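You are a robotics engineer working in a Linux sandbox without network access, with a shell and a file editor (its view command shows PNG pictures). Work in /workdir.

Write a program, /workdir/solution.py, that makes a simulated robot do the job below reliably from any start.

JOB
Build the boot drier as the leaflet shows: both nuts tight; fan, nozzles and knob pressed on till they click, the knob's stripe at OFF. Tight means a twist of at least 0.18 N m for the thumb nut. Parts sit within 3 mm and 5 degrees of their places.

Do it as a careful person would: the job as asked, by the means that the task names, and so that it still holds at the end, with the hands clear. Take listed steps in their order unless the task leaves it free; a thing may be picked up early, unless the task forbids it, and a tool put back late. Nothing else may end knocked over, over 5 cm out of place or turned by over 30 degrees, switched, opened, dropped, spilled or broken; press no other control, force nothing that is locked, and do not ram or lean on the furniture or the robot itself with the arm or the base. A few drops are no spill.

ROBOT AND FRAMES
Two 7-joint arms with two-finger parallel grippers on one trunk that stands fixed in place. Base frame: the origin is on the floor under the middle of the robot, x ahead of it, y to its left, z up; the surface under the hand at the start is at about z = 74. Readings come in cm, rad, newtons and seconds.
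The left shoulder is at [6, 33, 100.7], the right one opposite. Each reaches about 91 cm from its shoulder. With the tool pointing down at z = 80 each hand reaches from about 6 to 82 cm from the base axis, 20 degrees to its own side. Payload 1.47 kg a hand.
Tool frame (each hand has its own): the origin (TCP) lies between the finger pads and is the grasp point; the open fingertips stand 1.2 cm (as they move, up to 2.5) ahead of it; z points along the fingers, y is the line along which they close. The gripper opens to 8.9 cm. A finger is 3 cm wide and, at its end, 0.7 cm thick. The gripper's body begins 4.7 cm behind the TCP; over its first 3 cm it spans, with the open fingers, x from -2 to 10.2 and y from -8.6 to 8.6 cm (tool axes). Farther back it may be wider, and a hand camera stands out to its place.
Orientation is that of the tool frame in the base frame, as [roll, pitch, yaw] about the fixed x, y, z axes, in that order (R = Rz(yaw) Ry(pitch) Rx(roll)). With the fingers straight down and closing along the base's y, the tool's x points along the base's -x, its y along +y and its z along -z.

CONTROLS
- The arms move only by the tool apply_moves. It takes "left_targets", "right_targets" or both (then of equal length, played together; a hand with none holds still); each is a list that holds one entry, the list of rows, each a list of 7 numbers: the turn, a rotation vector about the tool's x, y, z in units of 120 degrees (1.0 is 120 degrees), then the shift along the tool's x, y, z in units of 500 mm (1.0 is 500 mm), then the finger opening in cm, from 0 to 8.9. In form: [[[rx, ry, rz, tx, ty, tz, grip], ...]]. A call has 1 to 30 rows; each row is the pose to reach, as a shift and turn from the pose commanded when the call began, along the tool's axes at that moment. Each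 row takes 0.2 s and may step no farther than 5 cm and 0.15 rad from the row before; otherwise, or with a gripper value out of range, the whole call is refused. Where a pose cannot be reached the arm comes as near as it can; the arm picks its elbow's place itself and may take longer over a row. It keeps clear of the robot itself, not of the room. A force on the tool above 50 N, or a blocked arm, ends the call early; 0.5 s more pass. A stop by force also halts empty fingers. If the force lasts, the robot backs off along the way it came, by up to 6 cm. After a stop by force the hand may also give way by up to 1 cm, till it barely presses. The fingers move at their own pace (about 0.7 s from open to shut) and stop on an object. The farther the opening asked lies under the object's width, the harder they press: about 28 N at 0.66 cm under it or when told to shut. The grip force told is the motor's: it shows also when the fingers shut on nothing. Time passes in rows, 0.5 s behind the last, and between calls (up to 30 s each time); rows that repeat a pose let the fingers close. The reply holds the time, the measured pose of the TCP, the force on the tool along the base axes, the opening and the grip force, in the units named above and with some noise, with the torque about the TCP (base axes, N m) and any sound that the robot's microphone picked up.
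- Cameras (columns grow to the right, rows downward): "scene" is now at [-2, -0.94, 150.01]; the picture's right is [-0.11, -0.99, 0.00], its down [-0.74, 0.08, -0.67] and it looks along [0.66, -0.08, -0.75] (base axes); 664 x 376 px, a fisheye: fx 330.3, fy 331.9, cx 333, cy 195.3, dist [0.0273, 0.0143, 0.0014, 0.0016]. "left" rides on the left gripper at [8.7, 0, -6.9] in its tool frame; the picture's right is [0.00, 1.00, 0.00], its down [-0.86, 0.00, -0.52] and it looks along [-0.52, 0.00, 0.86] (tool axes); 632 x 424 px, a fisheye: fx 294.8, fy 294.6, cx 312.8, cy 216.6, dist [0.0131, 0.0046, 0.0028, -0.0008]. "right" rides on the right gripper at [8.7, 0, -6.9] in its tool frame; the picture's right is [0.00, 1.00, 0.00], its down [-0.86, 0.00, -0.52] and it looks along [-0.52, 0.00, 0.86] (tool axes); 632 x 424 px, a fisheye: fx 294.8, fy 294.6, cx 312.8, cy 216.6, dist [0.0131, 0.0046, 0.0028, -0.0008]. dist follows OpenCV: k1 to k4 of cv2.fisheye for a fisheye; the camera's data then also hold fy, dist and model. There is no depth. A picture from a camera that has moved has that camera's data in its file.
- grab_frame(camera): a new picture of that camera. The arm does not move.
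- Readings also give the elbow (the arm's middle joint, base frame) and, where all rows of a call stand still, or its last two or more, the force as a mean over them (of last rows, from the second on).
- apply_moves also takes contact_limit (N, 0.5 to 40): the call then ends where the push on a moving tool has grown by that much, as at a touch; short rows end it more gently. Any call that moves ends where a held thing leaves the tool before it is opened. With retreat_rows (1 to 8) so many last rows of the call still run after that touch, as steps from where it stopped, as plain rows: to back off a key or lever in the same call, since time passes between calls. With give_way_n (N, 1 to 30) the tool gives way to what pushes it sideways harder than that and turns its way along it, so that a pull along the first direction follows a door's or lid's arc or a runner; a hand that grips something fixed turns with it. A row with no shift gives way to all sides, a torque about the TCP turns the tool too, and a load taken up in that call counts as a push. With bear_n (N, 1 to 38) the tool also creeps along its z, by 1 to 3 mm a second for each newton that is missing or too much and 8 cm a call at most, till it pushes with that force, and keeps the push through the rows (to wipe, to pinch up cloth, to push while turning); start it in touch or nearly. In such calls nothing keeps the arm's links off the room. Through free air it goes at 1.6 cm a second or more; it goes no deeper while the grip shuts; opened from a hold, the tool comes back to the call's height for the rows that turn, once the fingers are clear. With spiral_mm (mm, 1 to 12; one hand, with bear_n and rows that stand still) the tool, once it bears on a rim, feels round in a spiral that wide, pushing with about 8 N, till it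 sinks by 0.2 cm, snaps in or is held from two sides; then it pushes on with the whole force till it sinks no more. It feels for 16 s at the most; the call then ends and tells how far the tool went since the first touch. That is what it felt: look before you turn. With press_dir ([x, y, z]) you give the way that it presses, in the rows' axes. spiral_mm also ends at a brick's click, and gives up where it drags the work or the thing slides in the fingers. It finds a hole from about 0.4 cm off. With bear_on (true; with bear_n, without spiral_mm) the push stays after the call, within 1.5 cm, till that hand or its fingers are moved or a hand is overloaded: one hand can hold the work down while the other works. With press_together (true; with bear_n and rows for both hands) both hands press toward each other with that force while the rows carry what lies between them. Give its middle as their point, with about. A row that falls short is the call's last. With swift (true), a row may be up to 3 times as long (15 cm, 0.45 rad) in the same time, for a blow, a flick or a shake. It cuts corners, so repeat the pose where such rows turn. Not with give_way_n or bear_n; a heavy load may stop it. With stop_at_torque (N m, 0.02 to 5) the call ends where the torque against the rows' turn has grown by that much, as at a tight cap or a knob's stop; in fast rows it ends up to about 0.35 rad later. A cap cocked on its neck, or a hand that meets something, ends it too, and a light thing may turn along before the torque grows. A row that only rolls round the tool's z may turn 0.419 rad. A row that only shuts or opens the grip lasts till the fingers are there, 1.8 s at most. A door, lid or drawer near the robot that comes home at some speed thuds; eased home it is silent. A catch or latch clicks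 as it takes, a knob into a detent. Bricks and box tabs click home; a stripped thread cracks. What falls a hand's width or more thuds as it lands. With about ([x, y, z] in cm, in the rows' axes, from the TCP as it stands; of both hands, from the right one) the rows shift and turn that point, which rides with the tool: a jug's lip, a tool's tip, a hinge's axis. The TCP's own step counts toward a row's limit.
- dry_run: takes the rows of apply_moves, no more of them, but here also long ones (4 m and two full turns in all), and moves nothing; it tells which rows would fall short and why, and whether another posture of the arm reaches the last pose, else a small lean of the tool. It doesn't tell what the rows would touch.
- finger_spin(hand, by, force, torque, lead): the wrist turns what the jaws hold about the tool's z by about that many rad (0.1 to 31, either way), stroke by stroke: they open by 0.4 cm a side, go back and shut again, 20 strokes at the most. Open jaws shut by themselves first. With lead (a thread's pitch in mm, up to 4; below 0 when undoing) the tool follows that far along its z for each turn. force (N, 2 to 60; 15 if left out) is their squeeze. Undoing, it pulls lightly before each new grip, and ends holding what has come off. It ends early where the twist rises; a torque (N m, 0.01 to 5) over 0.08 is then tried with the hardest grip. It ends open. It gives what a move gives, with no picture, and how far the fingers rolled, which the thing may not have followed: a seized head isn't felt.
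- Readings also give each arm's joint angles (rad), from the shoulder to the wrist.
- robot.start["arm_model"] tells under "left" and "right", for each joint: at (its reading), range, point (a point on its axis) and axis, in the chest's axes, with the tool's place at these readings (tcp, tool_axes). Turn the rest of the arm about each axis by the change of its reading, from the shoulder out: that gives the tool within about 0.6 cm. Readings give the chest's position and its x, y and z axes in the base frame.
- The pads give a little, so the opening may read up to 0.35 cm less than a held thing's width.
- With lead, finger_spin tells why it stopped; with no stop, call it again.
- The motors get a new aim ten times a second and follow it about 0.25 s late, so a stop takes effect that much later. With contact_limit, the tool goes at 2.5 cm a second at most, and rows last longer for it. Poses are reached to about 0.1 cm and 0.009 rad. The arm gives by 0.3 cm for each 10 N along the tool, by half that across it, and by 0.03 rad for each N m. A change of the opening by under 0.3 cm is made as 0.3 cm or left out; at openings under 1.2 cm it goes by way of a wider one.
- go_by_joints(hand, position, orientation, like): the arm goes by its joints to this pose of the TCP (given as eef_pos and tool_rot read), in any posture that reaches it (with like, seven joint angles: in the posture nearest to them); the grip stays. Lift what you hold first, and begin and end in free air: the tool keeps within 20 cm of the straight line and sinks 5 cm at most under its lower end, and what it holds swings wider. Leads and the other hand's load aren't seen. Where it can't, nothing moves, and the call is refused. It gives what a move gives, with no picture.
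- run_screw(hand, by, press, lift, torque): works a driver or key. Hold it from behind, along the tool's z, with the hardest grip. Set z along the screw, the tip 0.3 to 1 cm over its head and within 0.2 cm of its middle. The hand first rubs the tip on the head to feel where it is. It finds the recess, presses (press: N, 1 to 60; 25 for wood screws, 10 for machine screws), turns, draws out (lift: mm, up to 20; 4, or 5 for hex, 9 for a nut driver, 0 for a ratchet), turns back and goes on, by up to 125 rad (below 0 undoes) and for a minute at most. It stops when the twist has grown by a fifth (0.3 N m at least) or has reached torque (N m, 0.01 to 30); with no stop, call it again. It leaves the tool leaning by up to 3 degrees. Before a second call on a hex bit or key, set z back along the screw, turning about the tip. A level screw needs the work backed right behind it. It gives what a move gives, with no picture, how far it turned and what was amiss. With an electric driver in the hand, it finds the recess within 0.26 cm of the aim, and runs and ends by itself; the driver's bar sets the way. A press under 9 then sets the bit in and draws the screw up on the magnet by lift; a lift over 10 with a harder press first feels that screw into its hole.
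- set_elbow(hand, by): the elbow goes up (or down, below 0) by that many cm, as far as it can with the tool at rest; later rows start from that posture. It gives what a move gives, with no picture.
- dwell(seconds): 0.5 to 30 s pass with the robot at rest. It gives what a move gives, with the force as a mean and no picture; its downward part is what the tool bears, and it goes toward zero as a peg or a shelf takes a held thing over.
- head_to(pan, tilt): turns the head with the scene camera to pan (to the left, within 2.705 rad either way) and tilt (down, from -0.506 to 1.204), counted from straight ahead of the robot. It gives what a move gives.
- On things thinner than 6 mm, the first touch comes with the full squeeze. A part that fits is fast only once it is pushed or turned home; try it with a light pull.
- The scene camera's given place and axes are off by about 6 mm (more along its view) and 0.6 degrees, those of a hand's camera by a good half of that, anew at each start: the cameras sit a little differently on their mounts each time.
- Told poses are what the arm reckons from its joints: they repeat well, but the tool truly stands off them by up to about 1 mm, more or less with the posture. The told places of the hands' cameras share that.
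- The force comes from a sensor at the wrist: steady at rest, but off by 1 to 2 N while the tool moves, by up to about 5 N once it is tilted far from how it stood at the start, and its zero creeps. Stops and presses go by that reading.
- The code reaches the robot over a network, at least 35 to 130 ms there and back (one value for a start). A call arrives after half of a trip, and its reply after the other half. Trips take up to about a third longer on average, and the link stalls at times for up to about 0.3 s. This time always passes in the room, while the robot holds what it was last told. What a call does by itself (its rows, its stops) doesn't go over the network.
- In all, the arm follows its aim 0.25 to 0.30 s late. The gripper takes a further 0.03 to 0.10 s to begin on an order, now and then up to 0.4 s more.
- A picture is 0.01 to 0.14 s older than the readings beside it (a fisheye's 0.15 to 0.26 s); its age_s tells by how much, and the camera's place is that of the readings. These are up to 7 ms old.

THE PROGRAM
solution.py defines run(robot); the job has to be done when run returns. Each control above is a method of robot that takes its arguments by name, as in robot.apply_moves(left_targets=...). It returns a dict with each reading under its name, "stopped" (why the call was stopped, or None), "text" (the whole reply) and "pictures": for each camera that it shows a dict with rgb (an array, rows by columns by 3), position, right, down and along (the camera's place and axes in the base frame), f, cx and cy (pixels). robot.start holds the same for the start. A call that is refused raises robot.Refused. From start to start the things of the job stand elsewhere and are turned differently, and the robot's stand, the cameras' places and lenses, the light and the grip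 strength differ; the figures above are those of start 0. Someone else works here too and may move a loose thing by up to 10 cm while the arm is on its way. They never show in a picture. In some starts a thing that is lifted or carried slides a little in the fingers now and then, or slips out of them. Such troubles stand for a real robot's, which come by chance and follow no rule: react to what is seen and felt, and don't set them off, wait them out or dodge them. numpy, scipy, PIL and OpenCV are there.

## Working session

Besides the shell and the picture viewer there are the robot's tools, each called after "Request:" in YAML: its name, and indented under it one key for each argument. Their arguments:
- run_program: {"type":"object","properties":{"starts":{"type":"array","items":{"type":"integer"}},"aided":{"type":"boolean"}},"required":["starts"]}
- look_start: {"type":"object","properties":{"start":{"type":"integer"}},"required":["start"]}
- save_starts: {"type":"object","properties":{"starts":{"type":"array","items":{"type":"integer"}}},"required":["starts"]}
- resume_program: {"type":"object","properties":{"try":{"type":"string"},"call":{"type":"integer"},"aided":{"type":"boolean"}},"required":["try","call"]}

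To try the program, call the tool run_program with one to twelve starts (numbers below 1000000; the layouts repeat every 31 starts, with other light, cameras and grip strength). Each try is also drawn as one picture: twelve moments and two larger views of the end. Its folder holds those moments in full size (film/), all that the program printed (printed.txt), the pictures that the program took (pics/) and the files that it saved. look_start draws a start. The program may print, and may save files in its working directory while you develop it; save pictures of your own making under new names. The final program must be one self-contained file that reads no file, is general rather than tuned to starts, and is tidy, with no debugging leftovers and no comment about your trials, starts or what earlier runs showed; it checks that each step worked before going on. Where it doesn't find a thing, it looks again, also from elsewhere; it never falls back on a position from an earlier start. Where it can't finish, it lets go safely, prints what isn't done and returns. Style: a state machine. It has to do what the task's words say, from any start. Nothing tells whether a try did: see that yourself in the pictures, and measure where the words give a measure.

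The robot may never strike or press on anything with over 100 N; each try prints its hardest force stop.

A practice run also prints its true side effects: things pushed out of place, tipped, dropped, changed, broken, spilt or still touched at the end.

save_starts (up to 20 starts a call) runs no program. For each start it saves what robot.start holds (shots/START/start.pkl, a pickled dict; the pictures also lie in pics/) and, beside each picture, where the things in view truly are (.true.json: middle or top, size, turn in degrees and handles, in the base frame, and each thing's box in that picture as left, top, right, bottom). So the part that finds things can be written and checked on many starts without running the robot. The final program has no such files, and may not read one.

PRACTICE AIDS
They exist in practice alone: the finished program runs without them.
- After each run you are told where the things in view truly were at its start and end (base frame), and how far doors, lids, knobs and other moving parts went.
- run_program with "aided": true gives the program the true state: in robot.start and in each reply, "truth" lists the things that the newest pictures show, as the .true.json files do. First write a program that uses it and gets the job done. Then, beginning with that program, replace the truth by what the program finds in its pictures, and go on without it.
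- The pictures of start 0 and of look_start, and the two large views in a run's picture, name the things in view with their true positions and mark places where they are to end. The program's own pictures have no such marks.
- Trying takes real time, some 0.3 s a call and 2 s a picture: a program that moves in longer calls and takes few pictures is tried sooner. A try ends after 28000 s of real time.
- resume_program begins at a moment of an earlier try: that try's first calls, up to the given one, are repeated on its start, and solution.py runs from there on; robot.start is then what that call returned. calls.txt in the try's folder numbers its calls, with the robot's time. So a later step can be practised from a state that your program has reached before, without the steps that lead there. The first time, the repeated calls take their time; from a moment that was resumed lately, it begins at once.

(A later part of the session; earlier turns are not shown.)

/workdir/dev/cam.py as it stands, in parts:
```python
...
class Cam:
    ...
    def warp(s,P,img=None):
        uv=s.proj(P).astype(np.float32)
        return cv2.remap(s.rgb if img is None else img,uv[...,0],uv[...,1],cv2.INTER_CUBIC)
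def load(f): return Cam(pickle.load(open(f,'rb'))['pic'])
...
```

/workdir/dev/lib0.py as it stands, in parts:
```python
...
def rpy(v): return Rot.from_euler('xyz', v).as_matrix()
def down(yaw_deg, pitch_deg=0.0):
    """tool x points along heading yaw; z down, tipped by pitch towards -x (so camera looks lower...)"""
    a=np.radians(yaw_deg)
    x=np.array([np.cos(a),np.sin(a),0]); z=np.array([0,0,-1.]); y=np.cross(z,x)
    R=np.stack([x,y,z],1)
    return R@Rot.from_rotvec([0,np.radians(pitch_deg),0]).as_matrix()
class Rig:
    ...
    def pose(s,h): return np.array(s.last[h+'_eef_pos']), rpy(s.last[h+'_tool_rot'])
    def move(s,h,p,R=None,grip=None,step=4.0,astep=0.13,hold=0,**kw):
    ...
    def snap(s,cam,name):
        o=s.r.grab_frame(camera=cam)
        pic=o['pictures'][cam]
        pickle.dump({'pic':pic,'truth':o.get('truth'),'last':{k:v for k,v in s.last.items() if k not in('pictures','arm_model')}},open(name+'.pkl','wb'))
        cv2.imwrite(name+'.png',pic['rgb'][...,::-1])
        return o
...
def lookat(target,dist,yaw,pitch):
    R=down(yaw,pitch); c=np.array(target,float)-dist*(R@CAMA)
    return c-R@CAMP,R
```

View /workdir/pics/t.png

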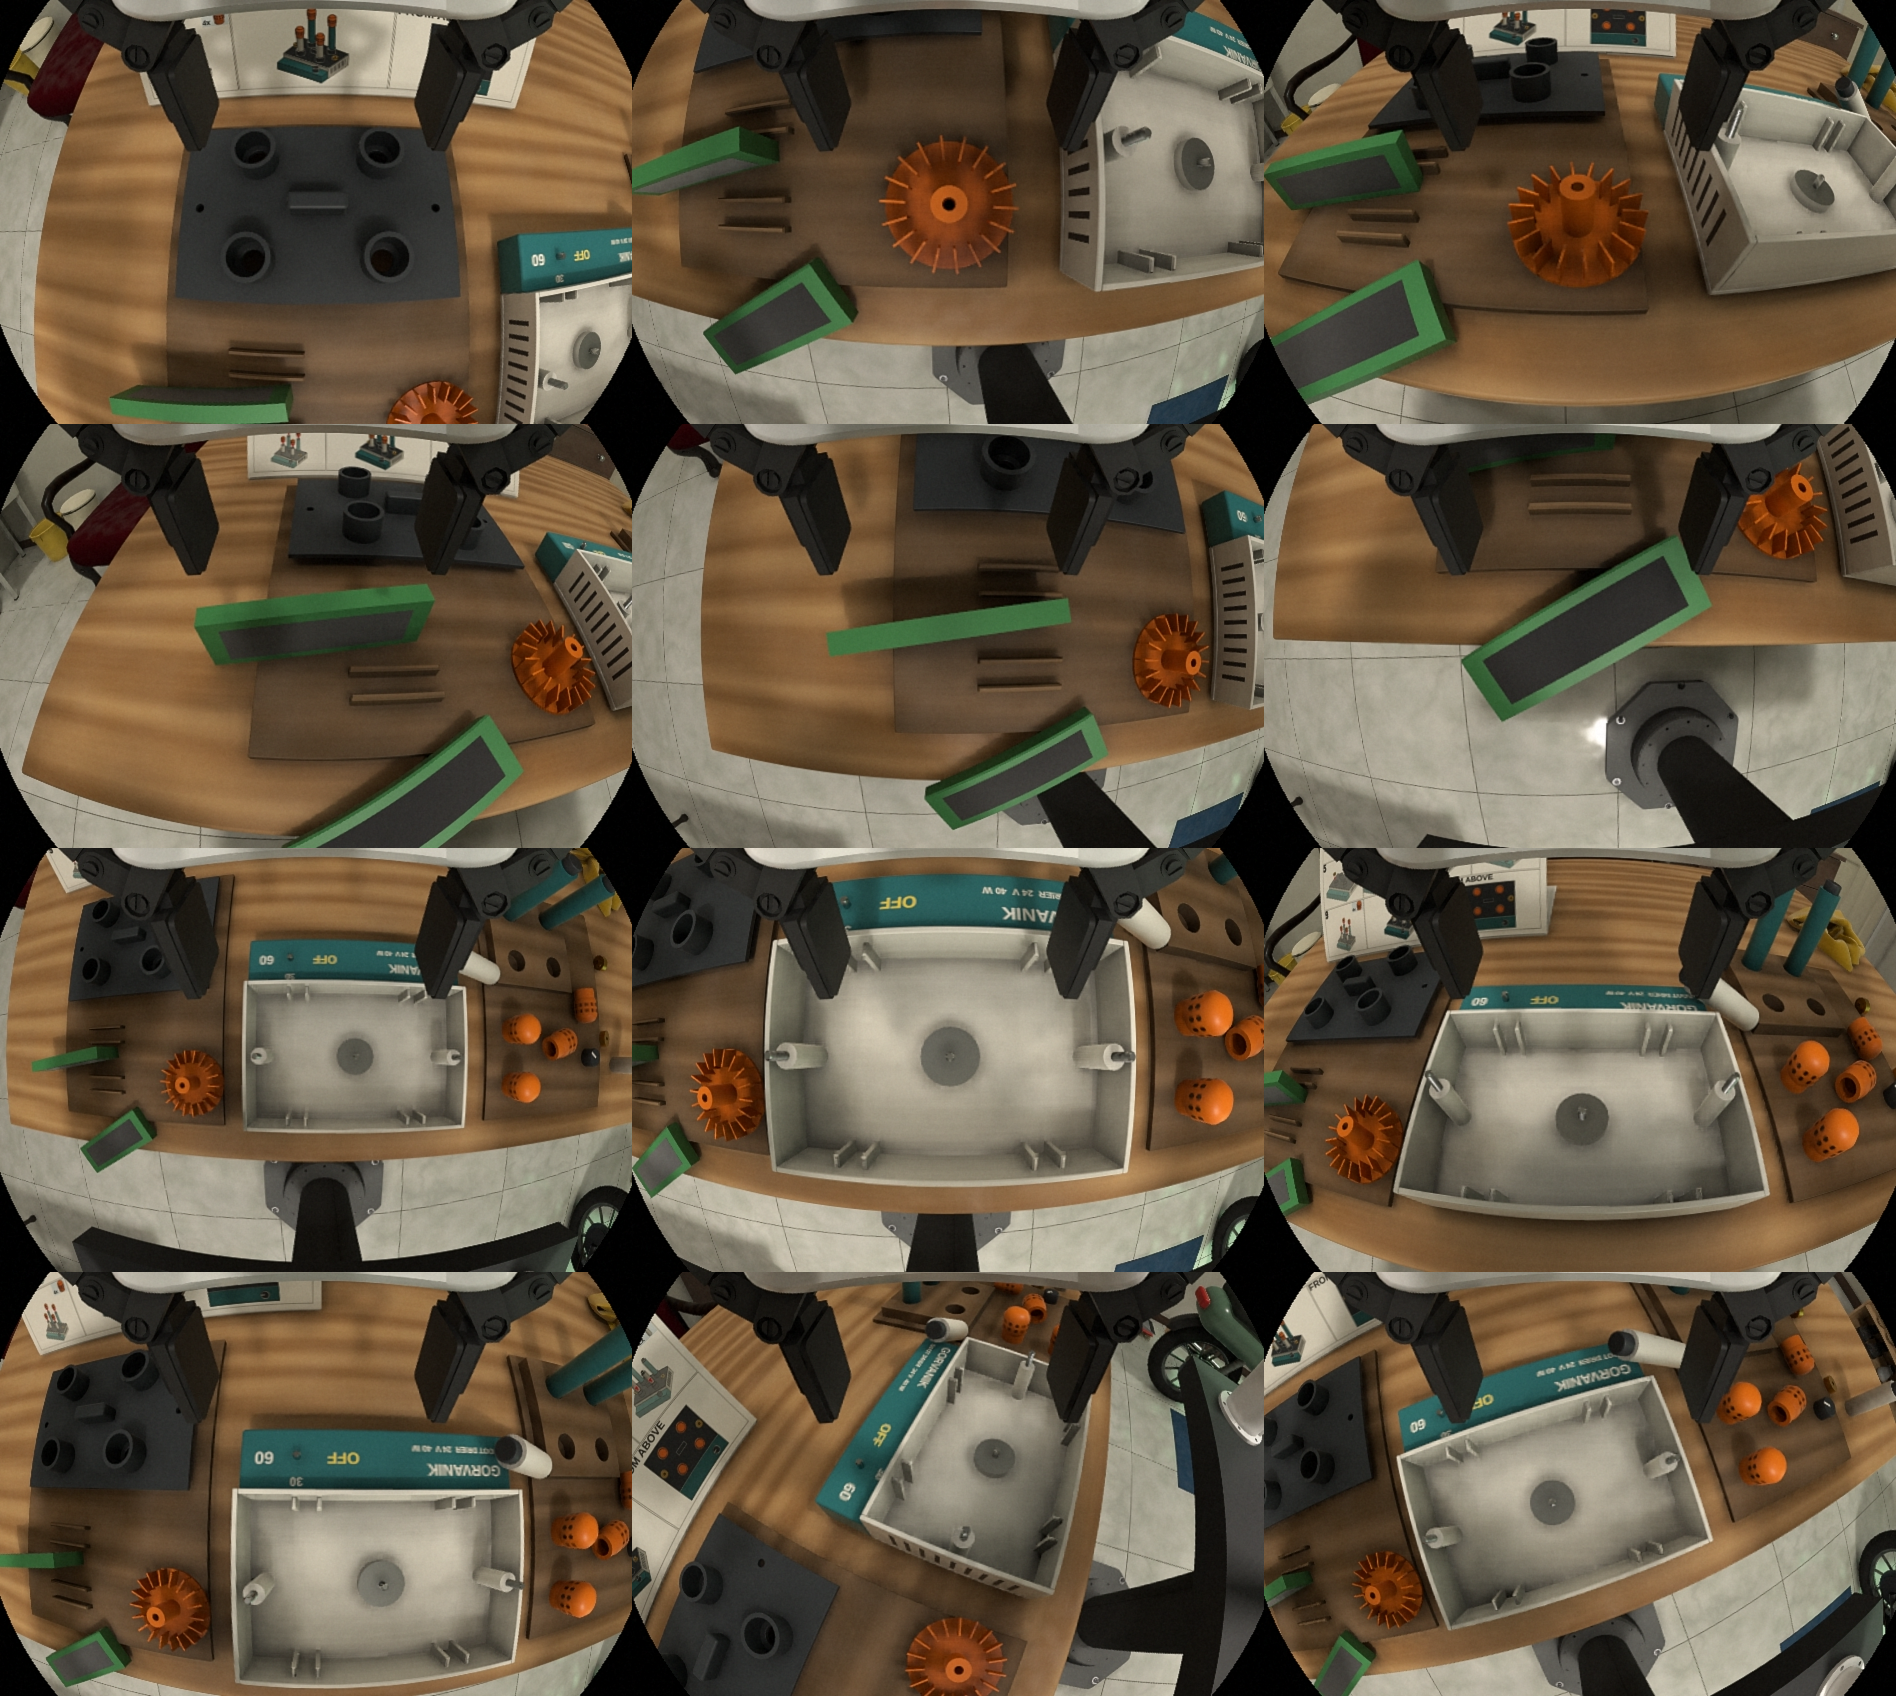

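View /workdir/pics/t2.png

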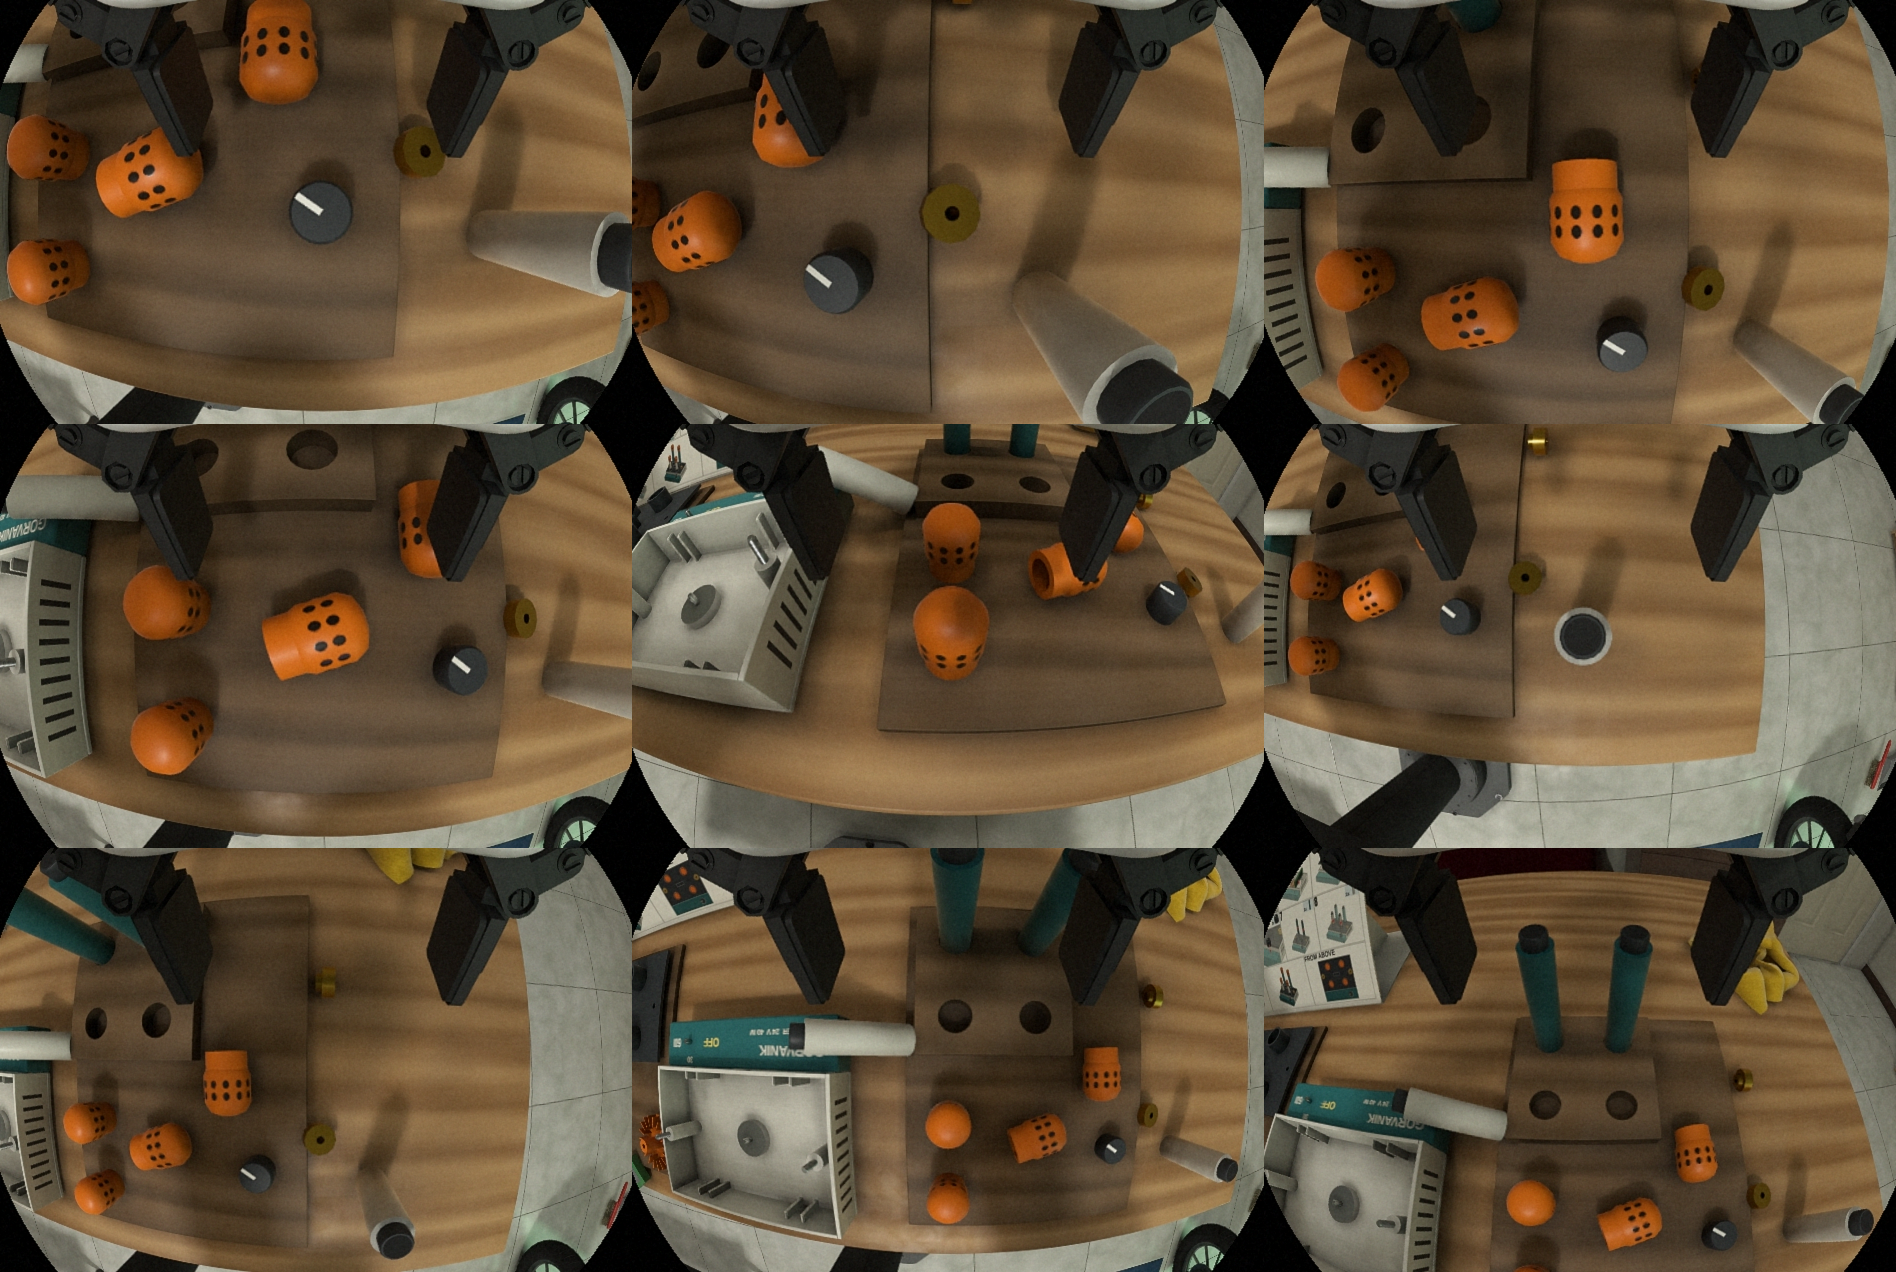

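```bash
cd /workdir && python3 - <<'E'
import cv2,numpy as np,pickle,sys
sys.path.insert(0,'dev')
from cam import *
def tile(i):
    L=pickle.load(open(f'shots/{i}/all.pkl','rb'))
    lt=[t for t in L if 'long' in t['name']]
    cx=np.mean([t['centre'][0] for t in lt]); cy=np.mean([t['centre'][1] for t in lt])
    s=pickle.load(open(f'shots/{i}/start.pkl','rb'))
    y,x=np.meshgrid(np.arange(cy+75,cy-30,-1/6),np.arange(cx+12,cx-38,-1/6))
    P=np.stack([x,y,0*x+76],-1)
    a=Cam(s['pictures']['left']).warp(P); b=Cam(s['pictures']['right']).warp(P)
    k=int(6*56)
    im=np.hstack([a[:,:k],b[:,k:]])[...,::-1].copy()
    im=cv2.convertScaleAbs(im,alpha=1.3)
    cv2.putText(im,f'{i} {cx:.0f},{cy:.0f}',(5,20),0,.7,(0,255,255),2)
    return im[:300,:630]
ids=[3,6,7,8,10,13,18,19,20,24,25,27,28,29,30]
cv2.imwrite('pics/t.png',np.vstack([np.hstack([tile(i) for i in ids[r*3:r*3+3]]) for r in range(5)]))
E
```

```text
(no output)
```

View /workdir/pics/t.png

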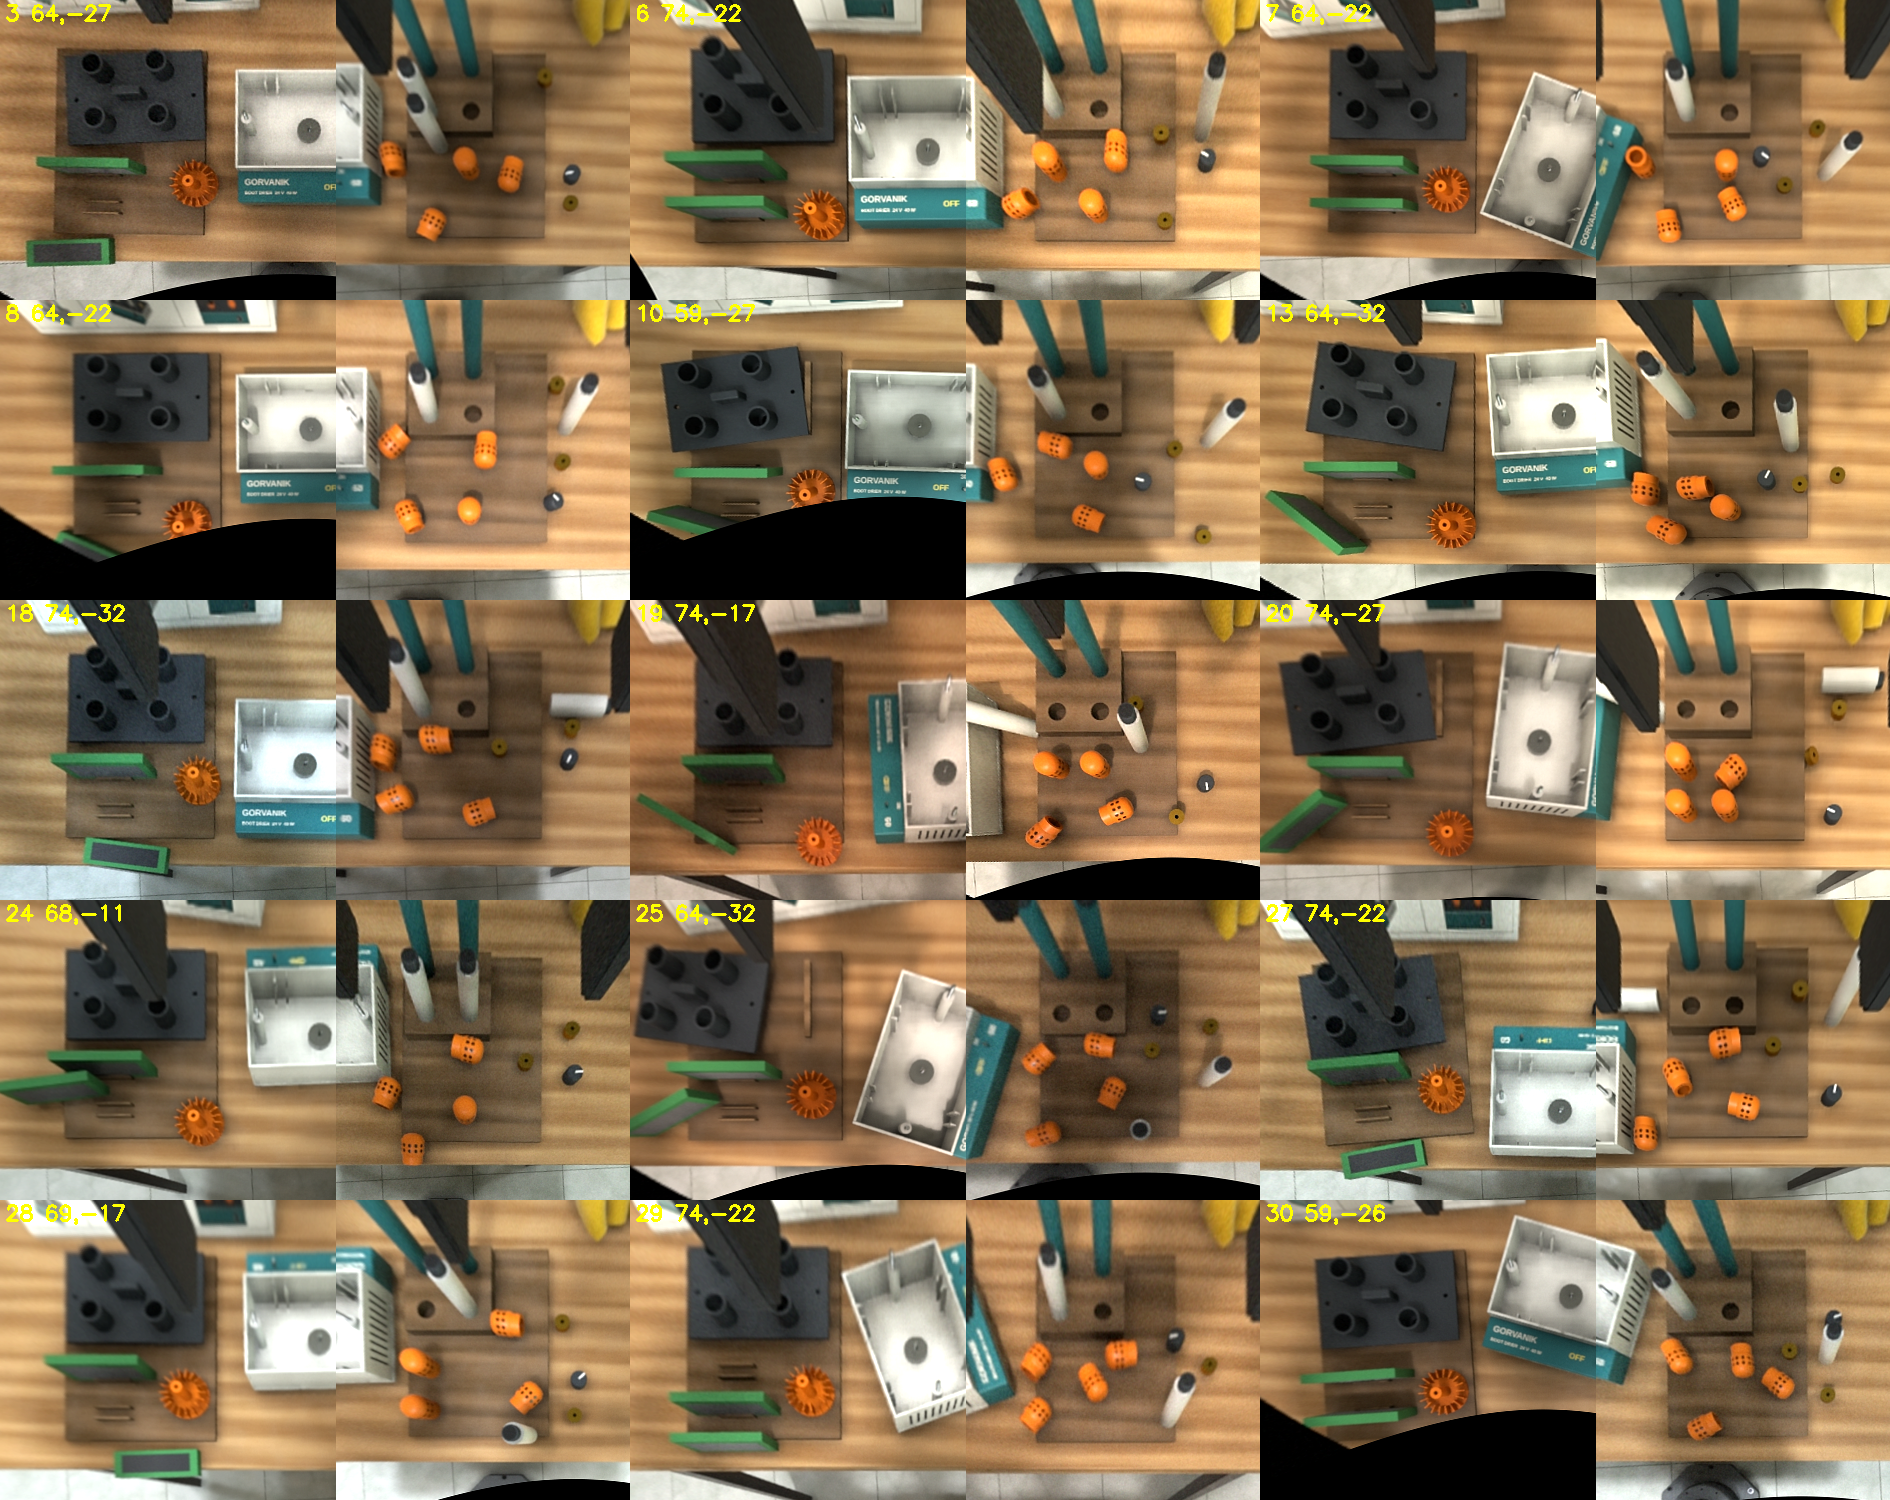

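```bash
cd /workdir && cat > dev/kin.py <<'E'
def unit(v):
    v = np.asarray(v, float)
    return v / (np.linalg.norm(v, axis=-1, keepdims=True) + 1e-12)


def turn(vector):
    return Rotation.from_rotvec(vector).as_matrix()


def turn_vector(R):
    return Rotation.from_matrix(R).as_rotvec()


class Kinematics:
    """Forward and inverse kinematics of one arm, for many poses at once."""

    def __init__(self, model, chest, chest_axes):
        C = np.array(chest_axes, float).T
        points = np.array(model["point"], float) @ C.T + chest
        axes = unit(np.array(model["axis"], float) @ C.T)
        tcp = C @ np.array(model["tcp"], float) + chest
        tool = Rotation.from_matrix(C @ np.array(model["tool_axes"], float).T).as_matrix()
        for j in range(6, -1, -1):
            R = turn(-model["at"][j] * axes[j])
            points[j + 1:] = (points[j + 1:] - points[j]) @ R.T + points[j]
            axes[j + 1:] = axes[j + 1:] @ R.T
            tcp, tool = R @ (tcp - points[j]) + points[j], R @ tool
        self.points, self.axes, self.tcp, self.tool = points, axes, tcp, tool
        self.cross = np.cross(np.eye(3)[None], axes[:, None])
        self.low, self.high = np.array(model["range"], float).T

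    def forward(self, q):
        """Tool position and axes, and each joint's point and axis, for q of shape (n, 7)."""
        R = np.broadcast_to(np.eye(3), (len(q), 3, 3))
        at, points, axes = np.broadcast_to(self.points[0], (len(q), 3)), [], []
        for j in range(7):
            points.append(at)
            axes.append(R @ self.axes[j])
            K = self.cross[j]
            R = R @ (np.eye(3) + np.sin(q[:, j, None, None]) * K + (1 - np.cos(q[:, j, None, None])) * (K @ K))
            at = at + R @ ((self.points[j + 1] if j < 6 else self.tcp) - self.points[j])
        return at, R @ self.tool, np.stack(points, 1), np.stack(axes, 1)

    def track(self, q, p, R, steps=25, settle=0.0):
        """Joint angles near q for the poses, and whether each was reached."""
        q = q.copy()
        for k in range(steps + 1):
            at, axes_now, points, axes = self.forward(q)
            error = np.hstack([(p - at) / 25, turn_vector(R @ axes_now.transpose(0, 2, 1))])
            if k == steps:
                return q, np.abs(error).max(1) < 0.004
            J = np.concatenate([np.cross(axes, at[:, None] - points) / 25, axes], 2).transpose(0, 2, 1)
            inverse = J.transpose(0, 2, 1) @ np.linalg.inv(J @ J.transpose(0, 2, 1) + 0.002 * np.eye(6))
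            step = (inverse @ error[..., None])[..., 0]
            if settle and k < steps - 6:
                pull = 2 * (np.maximum(self.low + 0.5 - q, 0) - np.maximum(q - self.high + 0.5, 0))
                pull[:, 2] -= 0.6 * q[:, 2]
                step += settle * (pull - (inverse @ (J @ pull[..., None]))[..., 0])
            step *= np.minimum(1, 0.5 / (np.abs(step).max(1, keepdims=True) + 1e-9))
            q = np.clip(q + step, self.low + 0.05, self.high - 0.05)

    def solve(self, p, R):
        """An elbow-up posture for each pose, and whether it reaches it."""
        p, R = np.reshape(p, (-1, 3)), np.reshape(R, (-1, 3, 3))
        out = p - 20 * R[:, :, 2] - self.points[0]
        q = np.tile([0, 0.35, 0, 1.5, 0, 1.3, 0.0], (len(p), 1))
        ahead = self.forward(q[:1])[0][0] - self.points[0]
        q[:, 0] = self.axes[0][2] * (np.arctan2(out[:, 1], out[:, 0]) - np.arctan2(ahead[1], ahead[0]))
        _, now, _, axes = self.forward(q)
        level = Rotation.from_rotvec(np.cross(R[:, :, 2], now[:, :, 2])).as_matrix() @ R
        q[:, 6] = np.arctan2((np.cross(now[:, :, 0], level[:, :, 0]) * axes[:, 6]).sum(1),
                             (now[:, :, 0] * level[:, :, 0]).sum(1))
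        return self.track(np.clip(q, self.low + 0.1, self.high - 0.1), p, R, 30, 0.6)
E
cat > dev/t_kin.py <<'E'
import numpy as np,pickle,time,sys
from scipy.spatial.transform import Rotation
sys.path.insert(0,'dev')
from lib0 import *
exec(open('dev/kin.py').read())
np.set_printoptions(precision=3,suppress=True,linewidth=160)
for st in [0,7]:
  s=pickle.load(open(f'shots/{st}/start.pkl','rb'))
  for h in['left','right']:
    K=Kinematics(s['arm_model'][h],np.array(s['chest position']),s['chest axes'])
    print(h,K.points.ravel(),K.axes.ravel(),K.tcp,K.tool.ravel())
    p,R,_,_=K.forward(np.array([s[h+'_joint angles']])); print(p,s[h+'_eef_pos'],np.abs(R[0]-rpy(s[h+'_tool_rot'])).max())
    t=time.time()
    P=np.array([[55,0,85]]*12+[[55,0,85]]*12); RR=np.array([down(y,0) for y in range(0,360,30)]+[down(y,-45) for y in range(0,360,30)])
    q,ok=K.solve(P,RR); print(time.time()-t)
    if st==0: print(np.c_[q,ok])
import glob
s=pickle.load(open(f'shots/0/start.pkl','rb'))
for h,pre in [('left','p'),('right','q')]:
  K=Kinematics(s['arm_model'][h],np.array(s['chest position']),s['chest axes'])
  for f in sorted(glob.glob(f'runs/004_start0/{pre}?.pkl'))[:5]:
    l=pickle.load(open(f,'rb'))['last']
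    p,R,_,_=K.forward(np.array([l[h+'_joint angles']])); print(p[0]-l[h+'_eef_pos'],np.abs(R[0]-rpy(l[h+'_tool_rot'])).max())
E
python3 dev/t_kin.py
```

```text
left [  5.99   33.    100.71    5.99   33.    100.71    5.99   33.001 130.015  11.24   32.999 130.014   3.487  32.998 164.255   3.487  32.998 164.255  -4.122
  33.    173.963] [ 0.  0. -1. -0.  1.  0.  0.  0. -1. -0.  1. -0.  0. -0. -1. -0.  1. -0.  0. -0. -1.] [ -4.122  33.003 188.943] [-1.  0. -0. -0. -1.  0. -0.  0.  1.]
[[ 51.181   4.055 103.893]] [51.16, 4.03, 103.86] 0.0005860371076411785
0.012464284896850586
[[ 0.593  0.523 -0.     1.674 -0.     0.945  0.593  1.   ]
 [ 0.593  0.523 -0.     1.674 -0.     0.945  1.116  1.   ]
 [ 0.593  0.523 -0.     1.674 -0.     0.945  1.64   1.   ]
 [ 0.593  0.523 -0.     1.674 -0.     0.945  2.163  1.   ]
 [ 0.688  0.526 -0.114  1.673  0.071  0.946  2.642  1.   ]
 [ 0.209  0.573  0.465  1.666 -0.298  0.974 -2.885  1.   ]
 [ 0.593  0.523 -0.     1.674 -0.     0.945 -2.549  1.   ]
 [ 0.593  0.523 -0.     1.674 -0.     0.945 -2.025  1.   ]
 [ 0.593  0.523 -0.     1.674 -0.     0.945 -1.502  1.   ]
 [ 0.593  0.523 -0.     1.674 -0.     0.945 -0.978  1.   ]
 [ 0.593  0.523 -0.     1.674 -0.     0.945 -0.454  1.   ]
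 [ 0.593  0.523 -0.     1.674 -0.     0.945  0.069  1.   ]
 [ 0.389  1.249  0.181  0.5    0.201  2.077  0.559  0.   ]
 [ 0.353  0.993  0.001  0.976  0.581  1.714  0.798  1.   ]
 [ 0.329  0.657  0.003  1.583  0.825  1.231  0.956  1.   ]
 [ 0.4    0.438  0.004  1.963  1.172  0.781  1.078  1.   ]
 [ 0.572  0.348  0.009  2.107  1.694  0.324  1.097  1.   ]
 [ 1.03   0.436 -0.513  2.344 -0.321 -0.4   -2.672  1.   ]
 [ 0.663  0.355 -0.007  2.098 -1.531  0.445 -1.114  1.   ]
 [ 0.815  0.485 -0.004  1.882 -1.068  0.9   -1.051  1.   ]
 [ 0.858  0.731 -0.002  1.451 -0.753  1.352 -0.917  1.   ]
 [ 0.817  1.142 -0.001  0.703 -0.533  1.881 -0.765  1.   ]
 [ 0.759  1.244 -0.159  0.5   -0.143  2.112 -0.442  0.   ]
 [ 0.565  1.234  0.028  0.5    0.02   2.165  0.07   0.   ]]
right [  5.99  -33.    100.71    5.99  -33.    100.71    5.989 -32.996 130.013  11.234 -32.995 130.01    3.477 -33.    164.265   3.477 -33.    164.265  -4.114
 -32.998 173.968] [ 0.  0.  1.  0.  1.  0. -0. -0.  1.  0.  1. -0. -0.  0.  1. -0.  1. -0. -0.  0.  1.] [ -4.114 -32.994 188.948] [-1. -0. -0.  0. -1.  0. -0.  0.  1.]
[[ 43.863 -39.567 108.382]] [43.85, -39.59, 108.36] 0.000989719250362808
0.012429952621459961
[[ 0.593  0.523 -0.     1.673 -0.     0.945  0.593  1.   ]
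 [ 0.593  0.523 -0.     1.673 -0.     0.945  0.069  1.   ]
 [ 0.593  0.524 -0.     1.673 -0.     0.945 -0.455  1.   ]
 [ 0.593  0.524 -0.     1.673 -0.     0.945 -0.978  1.   ]
 [ 0.593  0.524  0.     1.673 -0.     0.945 -1.502  1.   ]
 [ 0.593  0.524  0.     1.673 -0.     0.945 -2.025  1.   ]
 [ 0.593  0.523  0.     1.673 -0.     0.945 -2.549  1.   ]
 [ 0.21   0.573  0.465  1.666 -0.298  0.974 -2.885  1.   ]
 [ 0.688  0.526 -0.114  1.673  0.071  0.946  2.642  1.   ]
 [ 0.593  0.523  0.     1.674 -0.     0.945  2.163  1.   ]
 [ 0.593  0.523 -0.     1.674 -0.     0.945  1.64   1.   ]
 [ 0.593  0.523 -0.     1.673 -0.     0.945  1.116  1.   ]
 [ 0.389  1.25   0.181  0.5    0.2    2.076  0.559  0.   ]
 [ 0.565  1.234  0.029  0.5    0.019  2.165  0.07   0.   ]
 [ 0.759  1.244 -0.157  0.5   -0.144  2.111 -0.441  0.   ]
 [ 0.817  1.143 -0.001  0.701 -0.533  1.881 -0.765  1.   ]
 [ 0.857  0.732 -0.002  1.45  -0.753  1.352 -0.917  1.   ]
 [ 0.815  0.486 -0.004  1.881 -1.068  0.9   -1.051  1.   ]
 [ 0.664  0.355 -0.007  2.098 -1.531  0.445 -1.114  1.   ]
 [ 1.031  0.436 -0.513  2.344 -0.32  -0.399 -2.672  1.   ]
 [ 0.572  0.348  0.009  2.107  1.694  0.324  1.096  1.   ]
 [ 0.4    0.438  0.004  1.963  1.172  0.781  1.078  1.   ]
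 [ 0.329  0.657  0.003  1.583  0.825  1.231  0.956  1.   ]
 [ 0.353  0.993  0.001  0.977  0.581  1.714  0.798  1.   ]]
left [  5.987  32.992 100.71    5.987  32.992 100.71    5.989  32.995 130.01   11.232  32.991 130.015   3.481  32.992 164.265   3.481  32.992 164.265  -4.119
  32.99  173.966] [ 0.  0. -1. -0.  1.  0.  0.  0. -1. -0.  1. -0.  0.  0. -1. -0.  1. -0.  0. -0. -1.] [ -4.115  32.993 188.946] [-1.  0. -0. -0. -1.  0. -0.  0.  1.]
[[ 45.318   9.427 100.147]] [45.31, 9.47, 100.14] 0.0008292018602136446
0.012556314468383789
right [  6.013 -33.008 100.71    6.013 -33.008 100.71    6.015 -33.005 130.009  11.265 -33.009 130.01    3.521 -33.012 164.263   3.521 -33.012 164.263  -4.076
 -33.015 173.959] [ 0.  0.  1. -0.  1.  0. -0.  0.  1. -0.  1.  0.  0. -0.  1. -0.  1.  0.  0. -0.  1.] [ -4.077 -33.018 188.939] [-1.  0.  0. -0. -1. -0.  0. -0.  1.]
[[ 38.542 -25.545 106.542]] [38.52, -25.54, 106.54] 0.002432531759448046
0.01218867301940918
[-0.028  0.081  0.026] 0.0011075987057470366
[0.029 0.034 0.008] 0.0021181844354310696
[0.018 0.011 0.014] 0.0010331724231081472
[0.014 0.006 0.015] 0.0010752332970722367
[-0.001  0.054 -0.006] 0.0007335536283896524
[ 0.     0.038 -0.03 ] 0.0013258948428509889
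[-0.024  0.069 -0.006] 0.001122449793545526
[-0.023 -0.101  0.047] 0.0024295845414643944
[-0.028  0.041 -0.047] 0.0012595654213280226
[-0.012  0.002  0.011] 0.0008222438636136253
```

```bash
cd /workdir && cat > dev/lib1.py <<'E'
Rotation=Rot
E
cat > dev/lib2.py <<'E'
def brief(o,h):
    keep=[l for l in o['text'].split('\n') if not any(k in l for k in['chest','head pan','elbow:','joint angles','allow a turn']) and not l.startswith('left_' if h=='right' else 'right_')]
    return ' | '.join(l.replace(h+'_','') for l in keep)
class Rig2(Rig):
    def __init__(s,robot):
        Rig.__init__(s,robot)
        st=robot.start
        s.K={h:Kinematics(st['arm_model'][h],np.array(st['chest position']),st['chest axes']) for h in('left','right')}
    def go(s,h,p,R,quiet=True):
        q,ok=s.K[h].solve(np.array(p,float),R)
        if not ok[0]: print('no ik',np.round(p,1)); return False
        t=time.time(); t0=s.last['time']; q0=np.array(s.last[h+'_joint angles'])
        try: s.last=s.r.go_by_joints(hand=h,position=[float(v) for v in p],orientation=[float(v) for v in Rot.from_matrix(R).as_euler('xyz')],like=[float(v) for v in q[0]])
        except s.r.Refused as e: print('refused',e); return False
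        pp,RR=s.pose(h)
        if not quiet: print('go dq %.2f dt %.1f wall %.1f'%(np.abs(q[0]-q0).max(),s.last['time']-t0,time.time()-t),'err',np.round(pp-p,2),np.round(turn_vector(RR@R.T),3),'q err %.2f'%np.abs(q[0]-s.last[h+'_joint angles']).max(),s.last['stopped'])
        return True
E
cat dev/lib0.py dev/lib1.py dev/kin.py dev/lib2.py > dev/head.py
cat dev/head.py > solution.py; cat >> solution.py <<'E'
def run(robot):
    g=Rig2(robot)
    T=time.time()
    g.go('right',[35,-50,110],down(0),False)
    print(g.last['text'])
    def views(h,L,pre):
        for k,(t,d,yaw,pit) in enumerate(L):
            p,R=lookat(t,d,yaw,pit)
            up=np.array([p[0],p[1],max(p[2],100)])
            if not g.go(h,up,R,False): continue
            if p[2]<100: g.move(h,p,R)
            g.snap(h,pre+str(k))
            if p[2]<100: g.move(h,up,R)
    B=[53,2,77]
    views('left',[(B,28,0,31),(B,24,0,0),(B,24,90,0),(B,24,180,0),(B,24,270,0),(B,24,40,15),(B,22,180,-20),([44.5,-5,78],15,180,0),([44.5,-5,78],15,0,31),([54.5,12,79],16,90,10),([54.5,-8,79],16,270,10),([54.5,2,76],19,0,25),
       ([60,31,77],25,0,31),([60,31,77],20,180,-10),([60,31,77],20,90,0),([60,31,77],20,270,0),([60,31,77],20,0,0),([43,27,77],30,0,20),([43,27,77],28,90,0)],'L')
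    g.go('left',[40,40,110],down(0),False)
    views('right',[(B,28,0,31),(B,24,90,0),(B,24,180,0),(B,24,270,0),([58,-22,78],34,0,25),([58,-22,78],32,180,0),([58,-22,78],32,270,0)],'R')
    g.go('right',[50,-12,112],down(0),False)
    k=0
    for w in [8.9,3.6,0]:
        g.move('right',[50,-12,112],grip=w,hold=4); print(brief(g.last,'right'))
        p,R=lookat([52,-12,120],32,90,-59); g.go('left',p,R,False); g.snap('left','G%d'%k); k+=1
    g.go('left',[40,40,110],down(0),False)
    g.go('right',[50,-12,112],down(-90),False)
    p,R=lookat([50,-12,120],32,90,-59); g.go('left',p,R,False)
    for w in [8.9,3.6,0]:
        g.move('right',[50,-12,112],grip=w,hold=4); g.snap('left','G%d'%k); g.snap('right','H%d'%k); k+=1
    print('wall',time.time()-T)
E
```

```text
(no output)
```

Request:
run_program:
  starts: [11]
  aided: true

```text
start 11: the program ran to its end; ended at 187 s after 122 calls; force stops 0; side effects: none; picture: runs/005_start11/film.png
truly, at the start (base frame, cm): boot drier base middle [52.0, 2.0, 77.8], turned -90.0 degrees; charcoal filter middle [47.5, 35.0, 77.1], turned 0.0 degrees; charcoal filter middle [38.1, 38.3, 77.1], turned -34.0 degrees; drier cover middle [60.0, 31.0, 77.1], turned -90.0 degrees; short air tube middle [57.0, -18.5, 80.0], turned -90.0 degrees; long air tube middle [64.0, -18.5, 82.5], turned -90.0 degrees; short air tube middle [62.6, -34.1, 80.0], turned 35.0 degrees; long air tube middle [64.0, -25.5, 82.5], turned -90.0 degrees; fan wheel middle [39.1, 21.2, 76.6], turned 25.0 degrees; thumb nut middle [58.4, -42.7, 74.7], turned 4.0 degrees; thumb nut middle [53.6, -42.2, 74.7], turned -89.0 degrees; air nozzle middle [50.2, -12.0, 75.8], turned 101.0 degrees; air nozzle middle [42.0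, -15.6, 76.7], turned 41.0 degrees; air nozzle middle [48.0, -25.0, 77.3], turned -90.0 degrees; air nozzle middle [41.8, -23.0, 76.7], turned -52.0 degrees; timer knob middle [54.7, -33.1, 75.9], turned -95.0 degrees
truly, at the end (base frame, cm): boot drier base middle [52.0, 2.0, 77.8], turned -90.0 degrees; charcoal filter middle [47.5, 35.0, 77.1], turned 0.0 degrees; charcoal filter middle [38.1, 38.3, 77.1], turned -34.0 degrees; drier cover middle [60.0, 31.0, 77.1], turned -90.0 degrees; short air tube middle [57.0, -18.5, 80.0], turned -90.0 degrees; long air tube middle [64.0, -18.5, 82.5], turned -90.0 degrees; short air tube middle [62.6, -34.1, 80.0], turned 35.0 degrees; long air tube middle [64.0, -25.5, 82.5], turned -90.0 degrees; fan wheel middle [39.1, 21.2, 76.6], turned 25.0 degrees; thumb nut middle [58.4, -42.7, 74.7], turned 4.0 degrees; thumb nut middle [53.6, -42.2, 74.7], turned -89.0 degrees; air nozzle middle [50.2, -12.0, 75.8], turned 101.0 degrees; air nozzle middle [42.0, -15.6, 76.7], turned 41.0 degrees; air nozzle middle [48.0, -25.0, 77.3], turned -90.0 degrees; air nozzle middle [41.8, -23.0, 76.7], turned -52.0 degrees; timer knob middle [54.7, -33.1, 75.9], turned -95.0 degrees
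o ik [ 56.6  31.  100. ]
go dq 1.49 dt 2.5 wall 2.2 err [ 0.03 -0.01 -0.1 ] [ 0.002  0.002 -0.002] q err 0.02 None
go dq 3.08 dt 5.1 wall 3.8 err [-0.01 -0.03 -0.06] [-0.    -0.001 -0.002] q err 0.04 None
go dq 1.53 dt 2.5 wall 2.7 err [-0.01  0.01 -0.05] [ 0.001  0.004 -0.002] q err 0.03 None
go dq 1.01 dt 2.0 wall 2.3 err [-0.04 -0.07 -0.01] [-0.001  0.002 -0.   ] q err 0.02 None
go dq 1.35 dt 2.3 wall 2.3 err [-0.03  0.07 -0.02] [-0.002 -0.001  0.002] q err 0.01 None
go dq 1.78 dt 2.9 wall 2.9 err [-0.01  0.03  0.05] [ 0.004 -0.002  0.002] q err 0.01 None
go dq 1.67 dt 2.8 wall 4.1 err [-0.04  0.04 -0.05] [-0.001 -0.004  0.001] q err 0.14 None
go dq 2.04 dt 3.1 wall 2.9 err [ 0.01 -0.02 -0.03] [-0.002  0.    -0.002] q err 0.03 None
go dq 1.59 dt 2.7 wall 2.4 err [-0.03 -0.02  0.01] [-0.004 -0.002  0.001] q err 0.09 None
go dq 4.61 dt 5.9 wall 6.4 err [ 0.03  0.03 -0.04] [ 0.002  0.001 -0.   ] q err 0.02 None
go dq 1.81 dt 2.9 wall 2.4 err [-0.    0.   -0.07] [-0.    -0.003 -0.002] q err 0.01 None
go dq 3.25 dt 4.6 wall 3.9 err [-0.03  0.02  0.05] [ 0.002 -0.002 -0.004] q err 0.11 None
go dq 4.51 dt 5.9 wall 6.1 err [ 0.02 -0.01 -0.04] [ 0.     0.004 -0.002] q err 0.09 None
go dq 1.18 dt 2.2 wall 2.2 err [-0.03  0.   -0.02] [-0.002 -0.004  0.002] q err 0.15 None
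time: 162.8 | eef_pos: [49.97, -12.01, 111.99] | tool_rot: [3.14, -0.004, 0.0] | contact_force: [0.2, -0.3, 0.0] | mean force: [0.29, -0.2, -0.09] | moment: [0.05, 0.04, 0.0] | gripper_width: 8.88 | grasp_force: 0.0
go dq 1.76 dt 2.9 wall 2.7 err [-0.01  0.   -0.04] [-0.001 -0.002  0.003] q err 0.09 None
time: 167.8 | eef_pos: [50.09, -11.98, 112.02] | tool_rot: [3.14, -0.004, 0.0] | contact_force: [0.1, -0.3, -0.1] | mean force: [0.12, -0.14, -0.06] | moment: [0.03, 0.02, 0.0] | gripper_width: 3.59 | grasp_force: 0.0
go dq 0.09 dt 0.9 wall 1.7 err [-0.01  0.   -0.04] [-0.001 -0.001  0.004] q err 0.09 None
time: 170.8 | eef_pos: [49.99, -11.99, 112.0] | tool_rot: [3.14, -0.004, 0.0] | contact_force: [0.2, 0.1, -0.1] | mean force: [0.23, 0.01, -0.14] | moment: [-0.02, 0.04, 0.01] | gripper_width: 0.0 | grasp_force: 22.8
go dq 0.09 dt 0.9 wall 0.9 err [-0.01  0.   -0.04] [-0.001 -0.001  0.004] q err 0.09 None
go dq 1.77 dt 3.0 wall 3.3 err [-0.04  0.08  0.01] [-0.002  0.     0.   ] q err 0.02 None
go dq 1.56 dt 2.5 wall 2.6 err [-0.02 -0.01  0.01] [-0.002  0.001 -0.   ] q err 0.13 None
go dq 1.76 dt 2.9 wall 4.2 err [ 0.02 -0.01  0.03] [-0.     0.002 -0.001] q err 0.06 None
wall 266.46598505973816
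```

```bash
cd /workdir; grep -n "no ik\|refused" runs/005_start11/printed.txt; ls runs/005_start11/*.png | tr '\n' ' ' | sed 's#runs/005_start11/##g'; python3 - <<'E'
import cv2,numpy as np,pickle,sys
ims=[cv2.imread(f'runs/005_start11/G{i}.png') for i in range(6)]
cv2.imwrite('pics/t.png',np.vstack([np.hstack([ims[i] for i in r]) for r in [[0,1,2],[3,4,5]]]))
E
```

```text
35:no ik [ 56.6  31.  100. ]
G0.png G1.png G2.png G3.png G4.png G5.png H3.png H4.png H5.png L0.png L1.png L10.png L11.png L12.png L14.png L15.png L16.png L17.png L18.png L2.png L3.png L4.png L5.png L6.png L7.png L8.png L9.png R0.png R1.png R2.png R3.png R4.png R5.png R6.png film.png 
```

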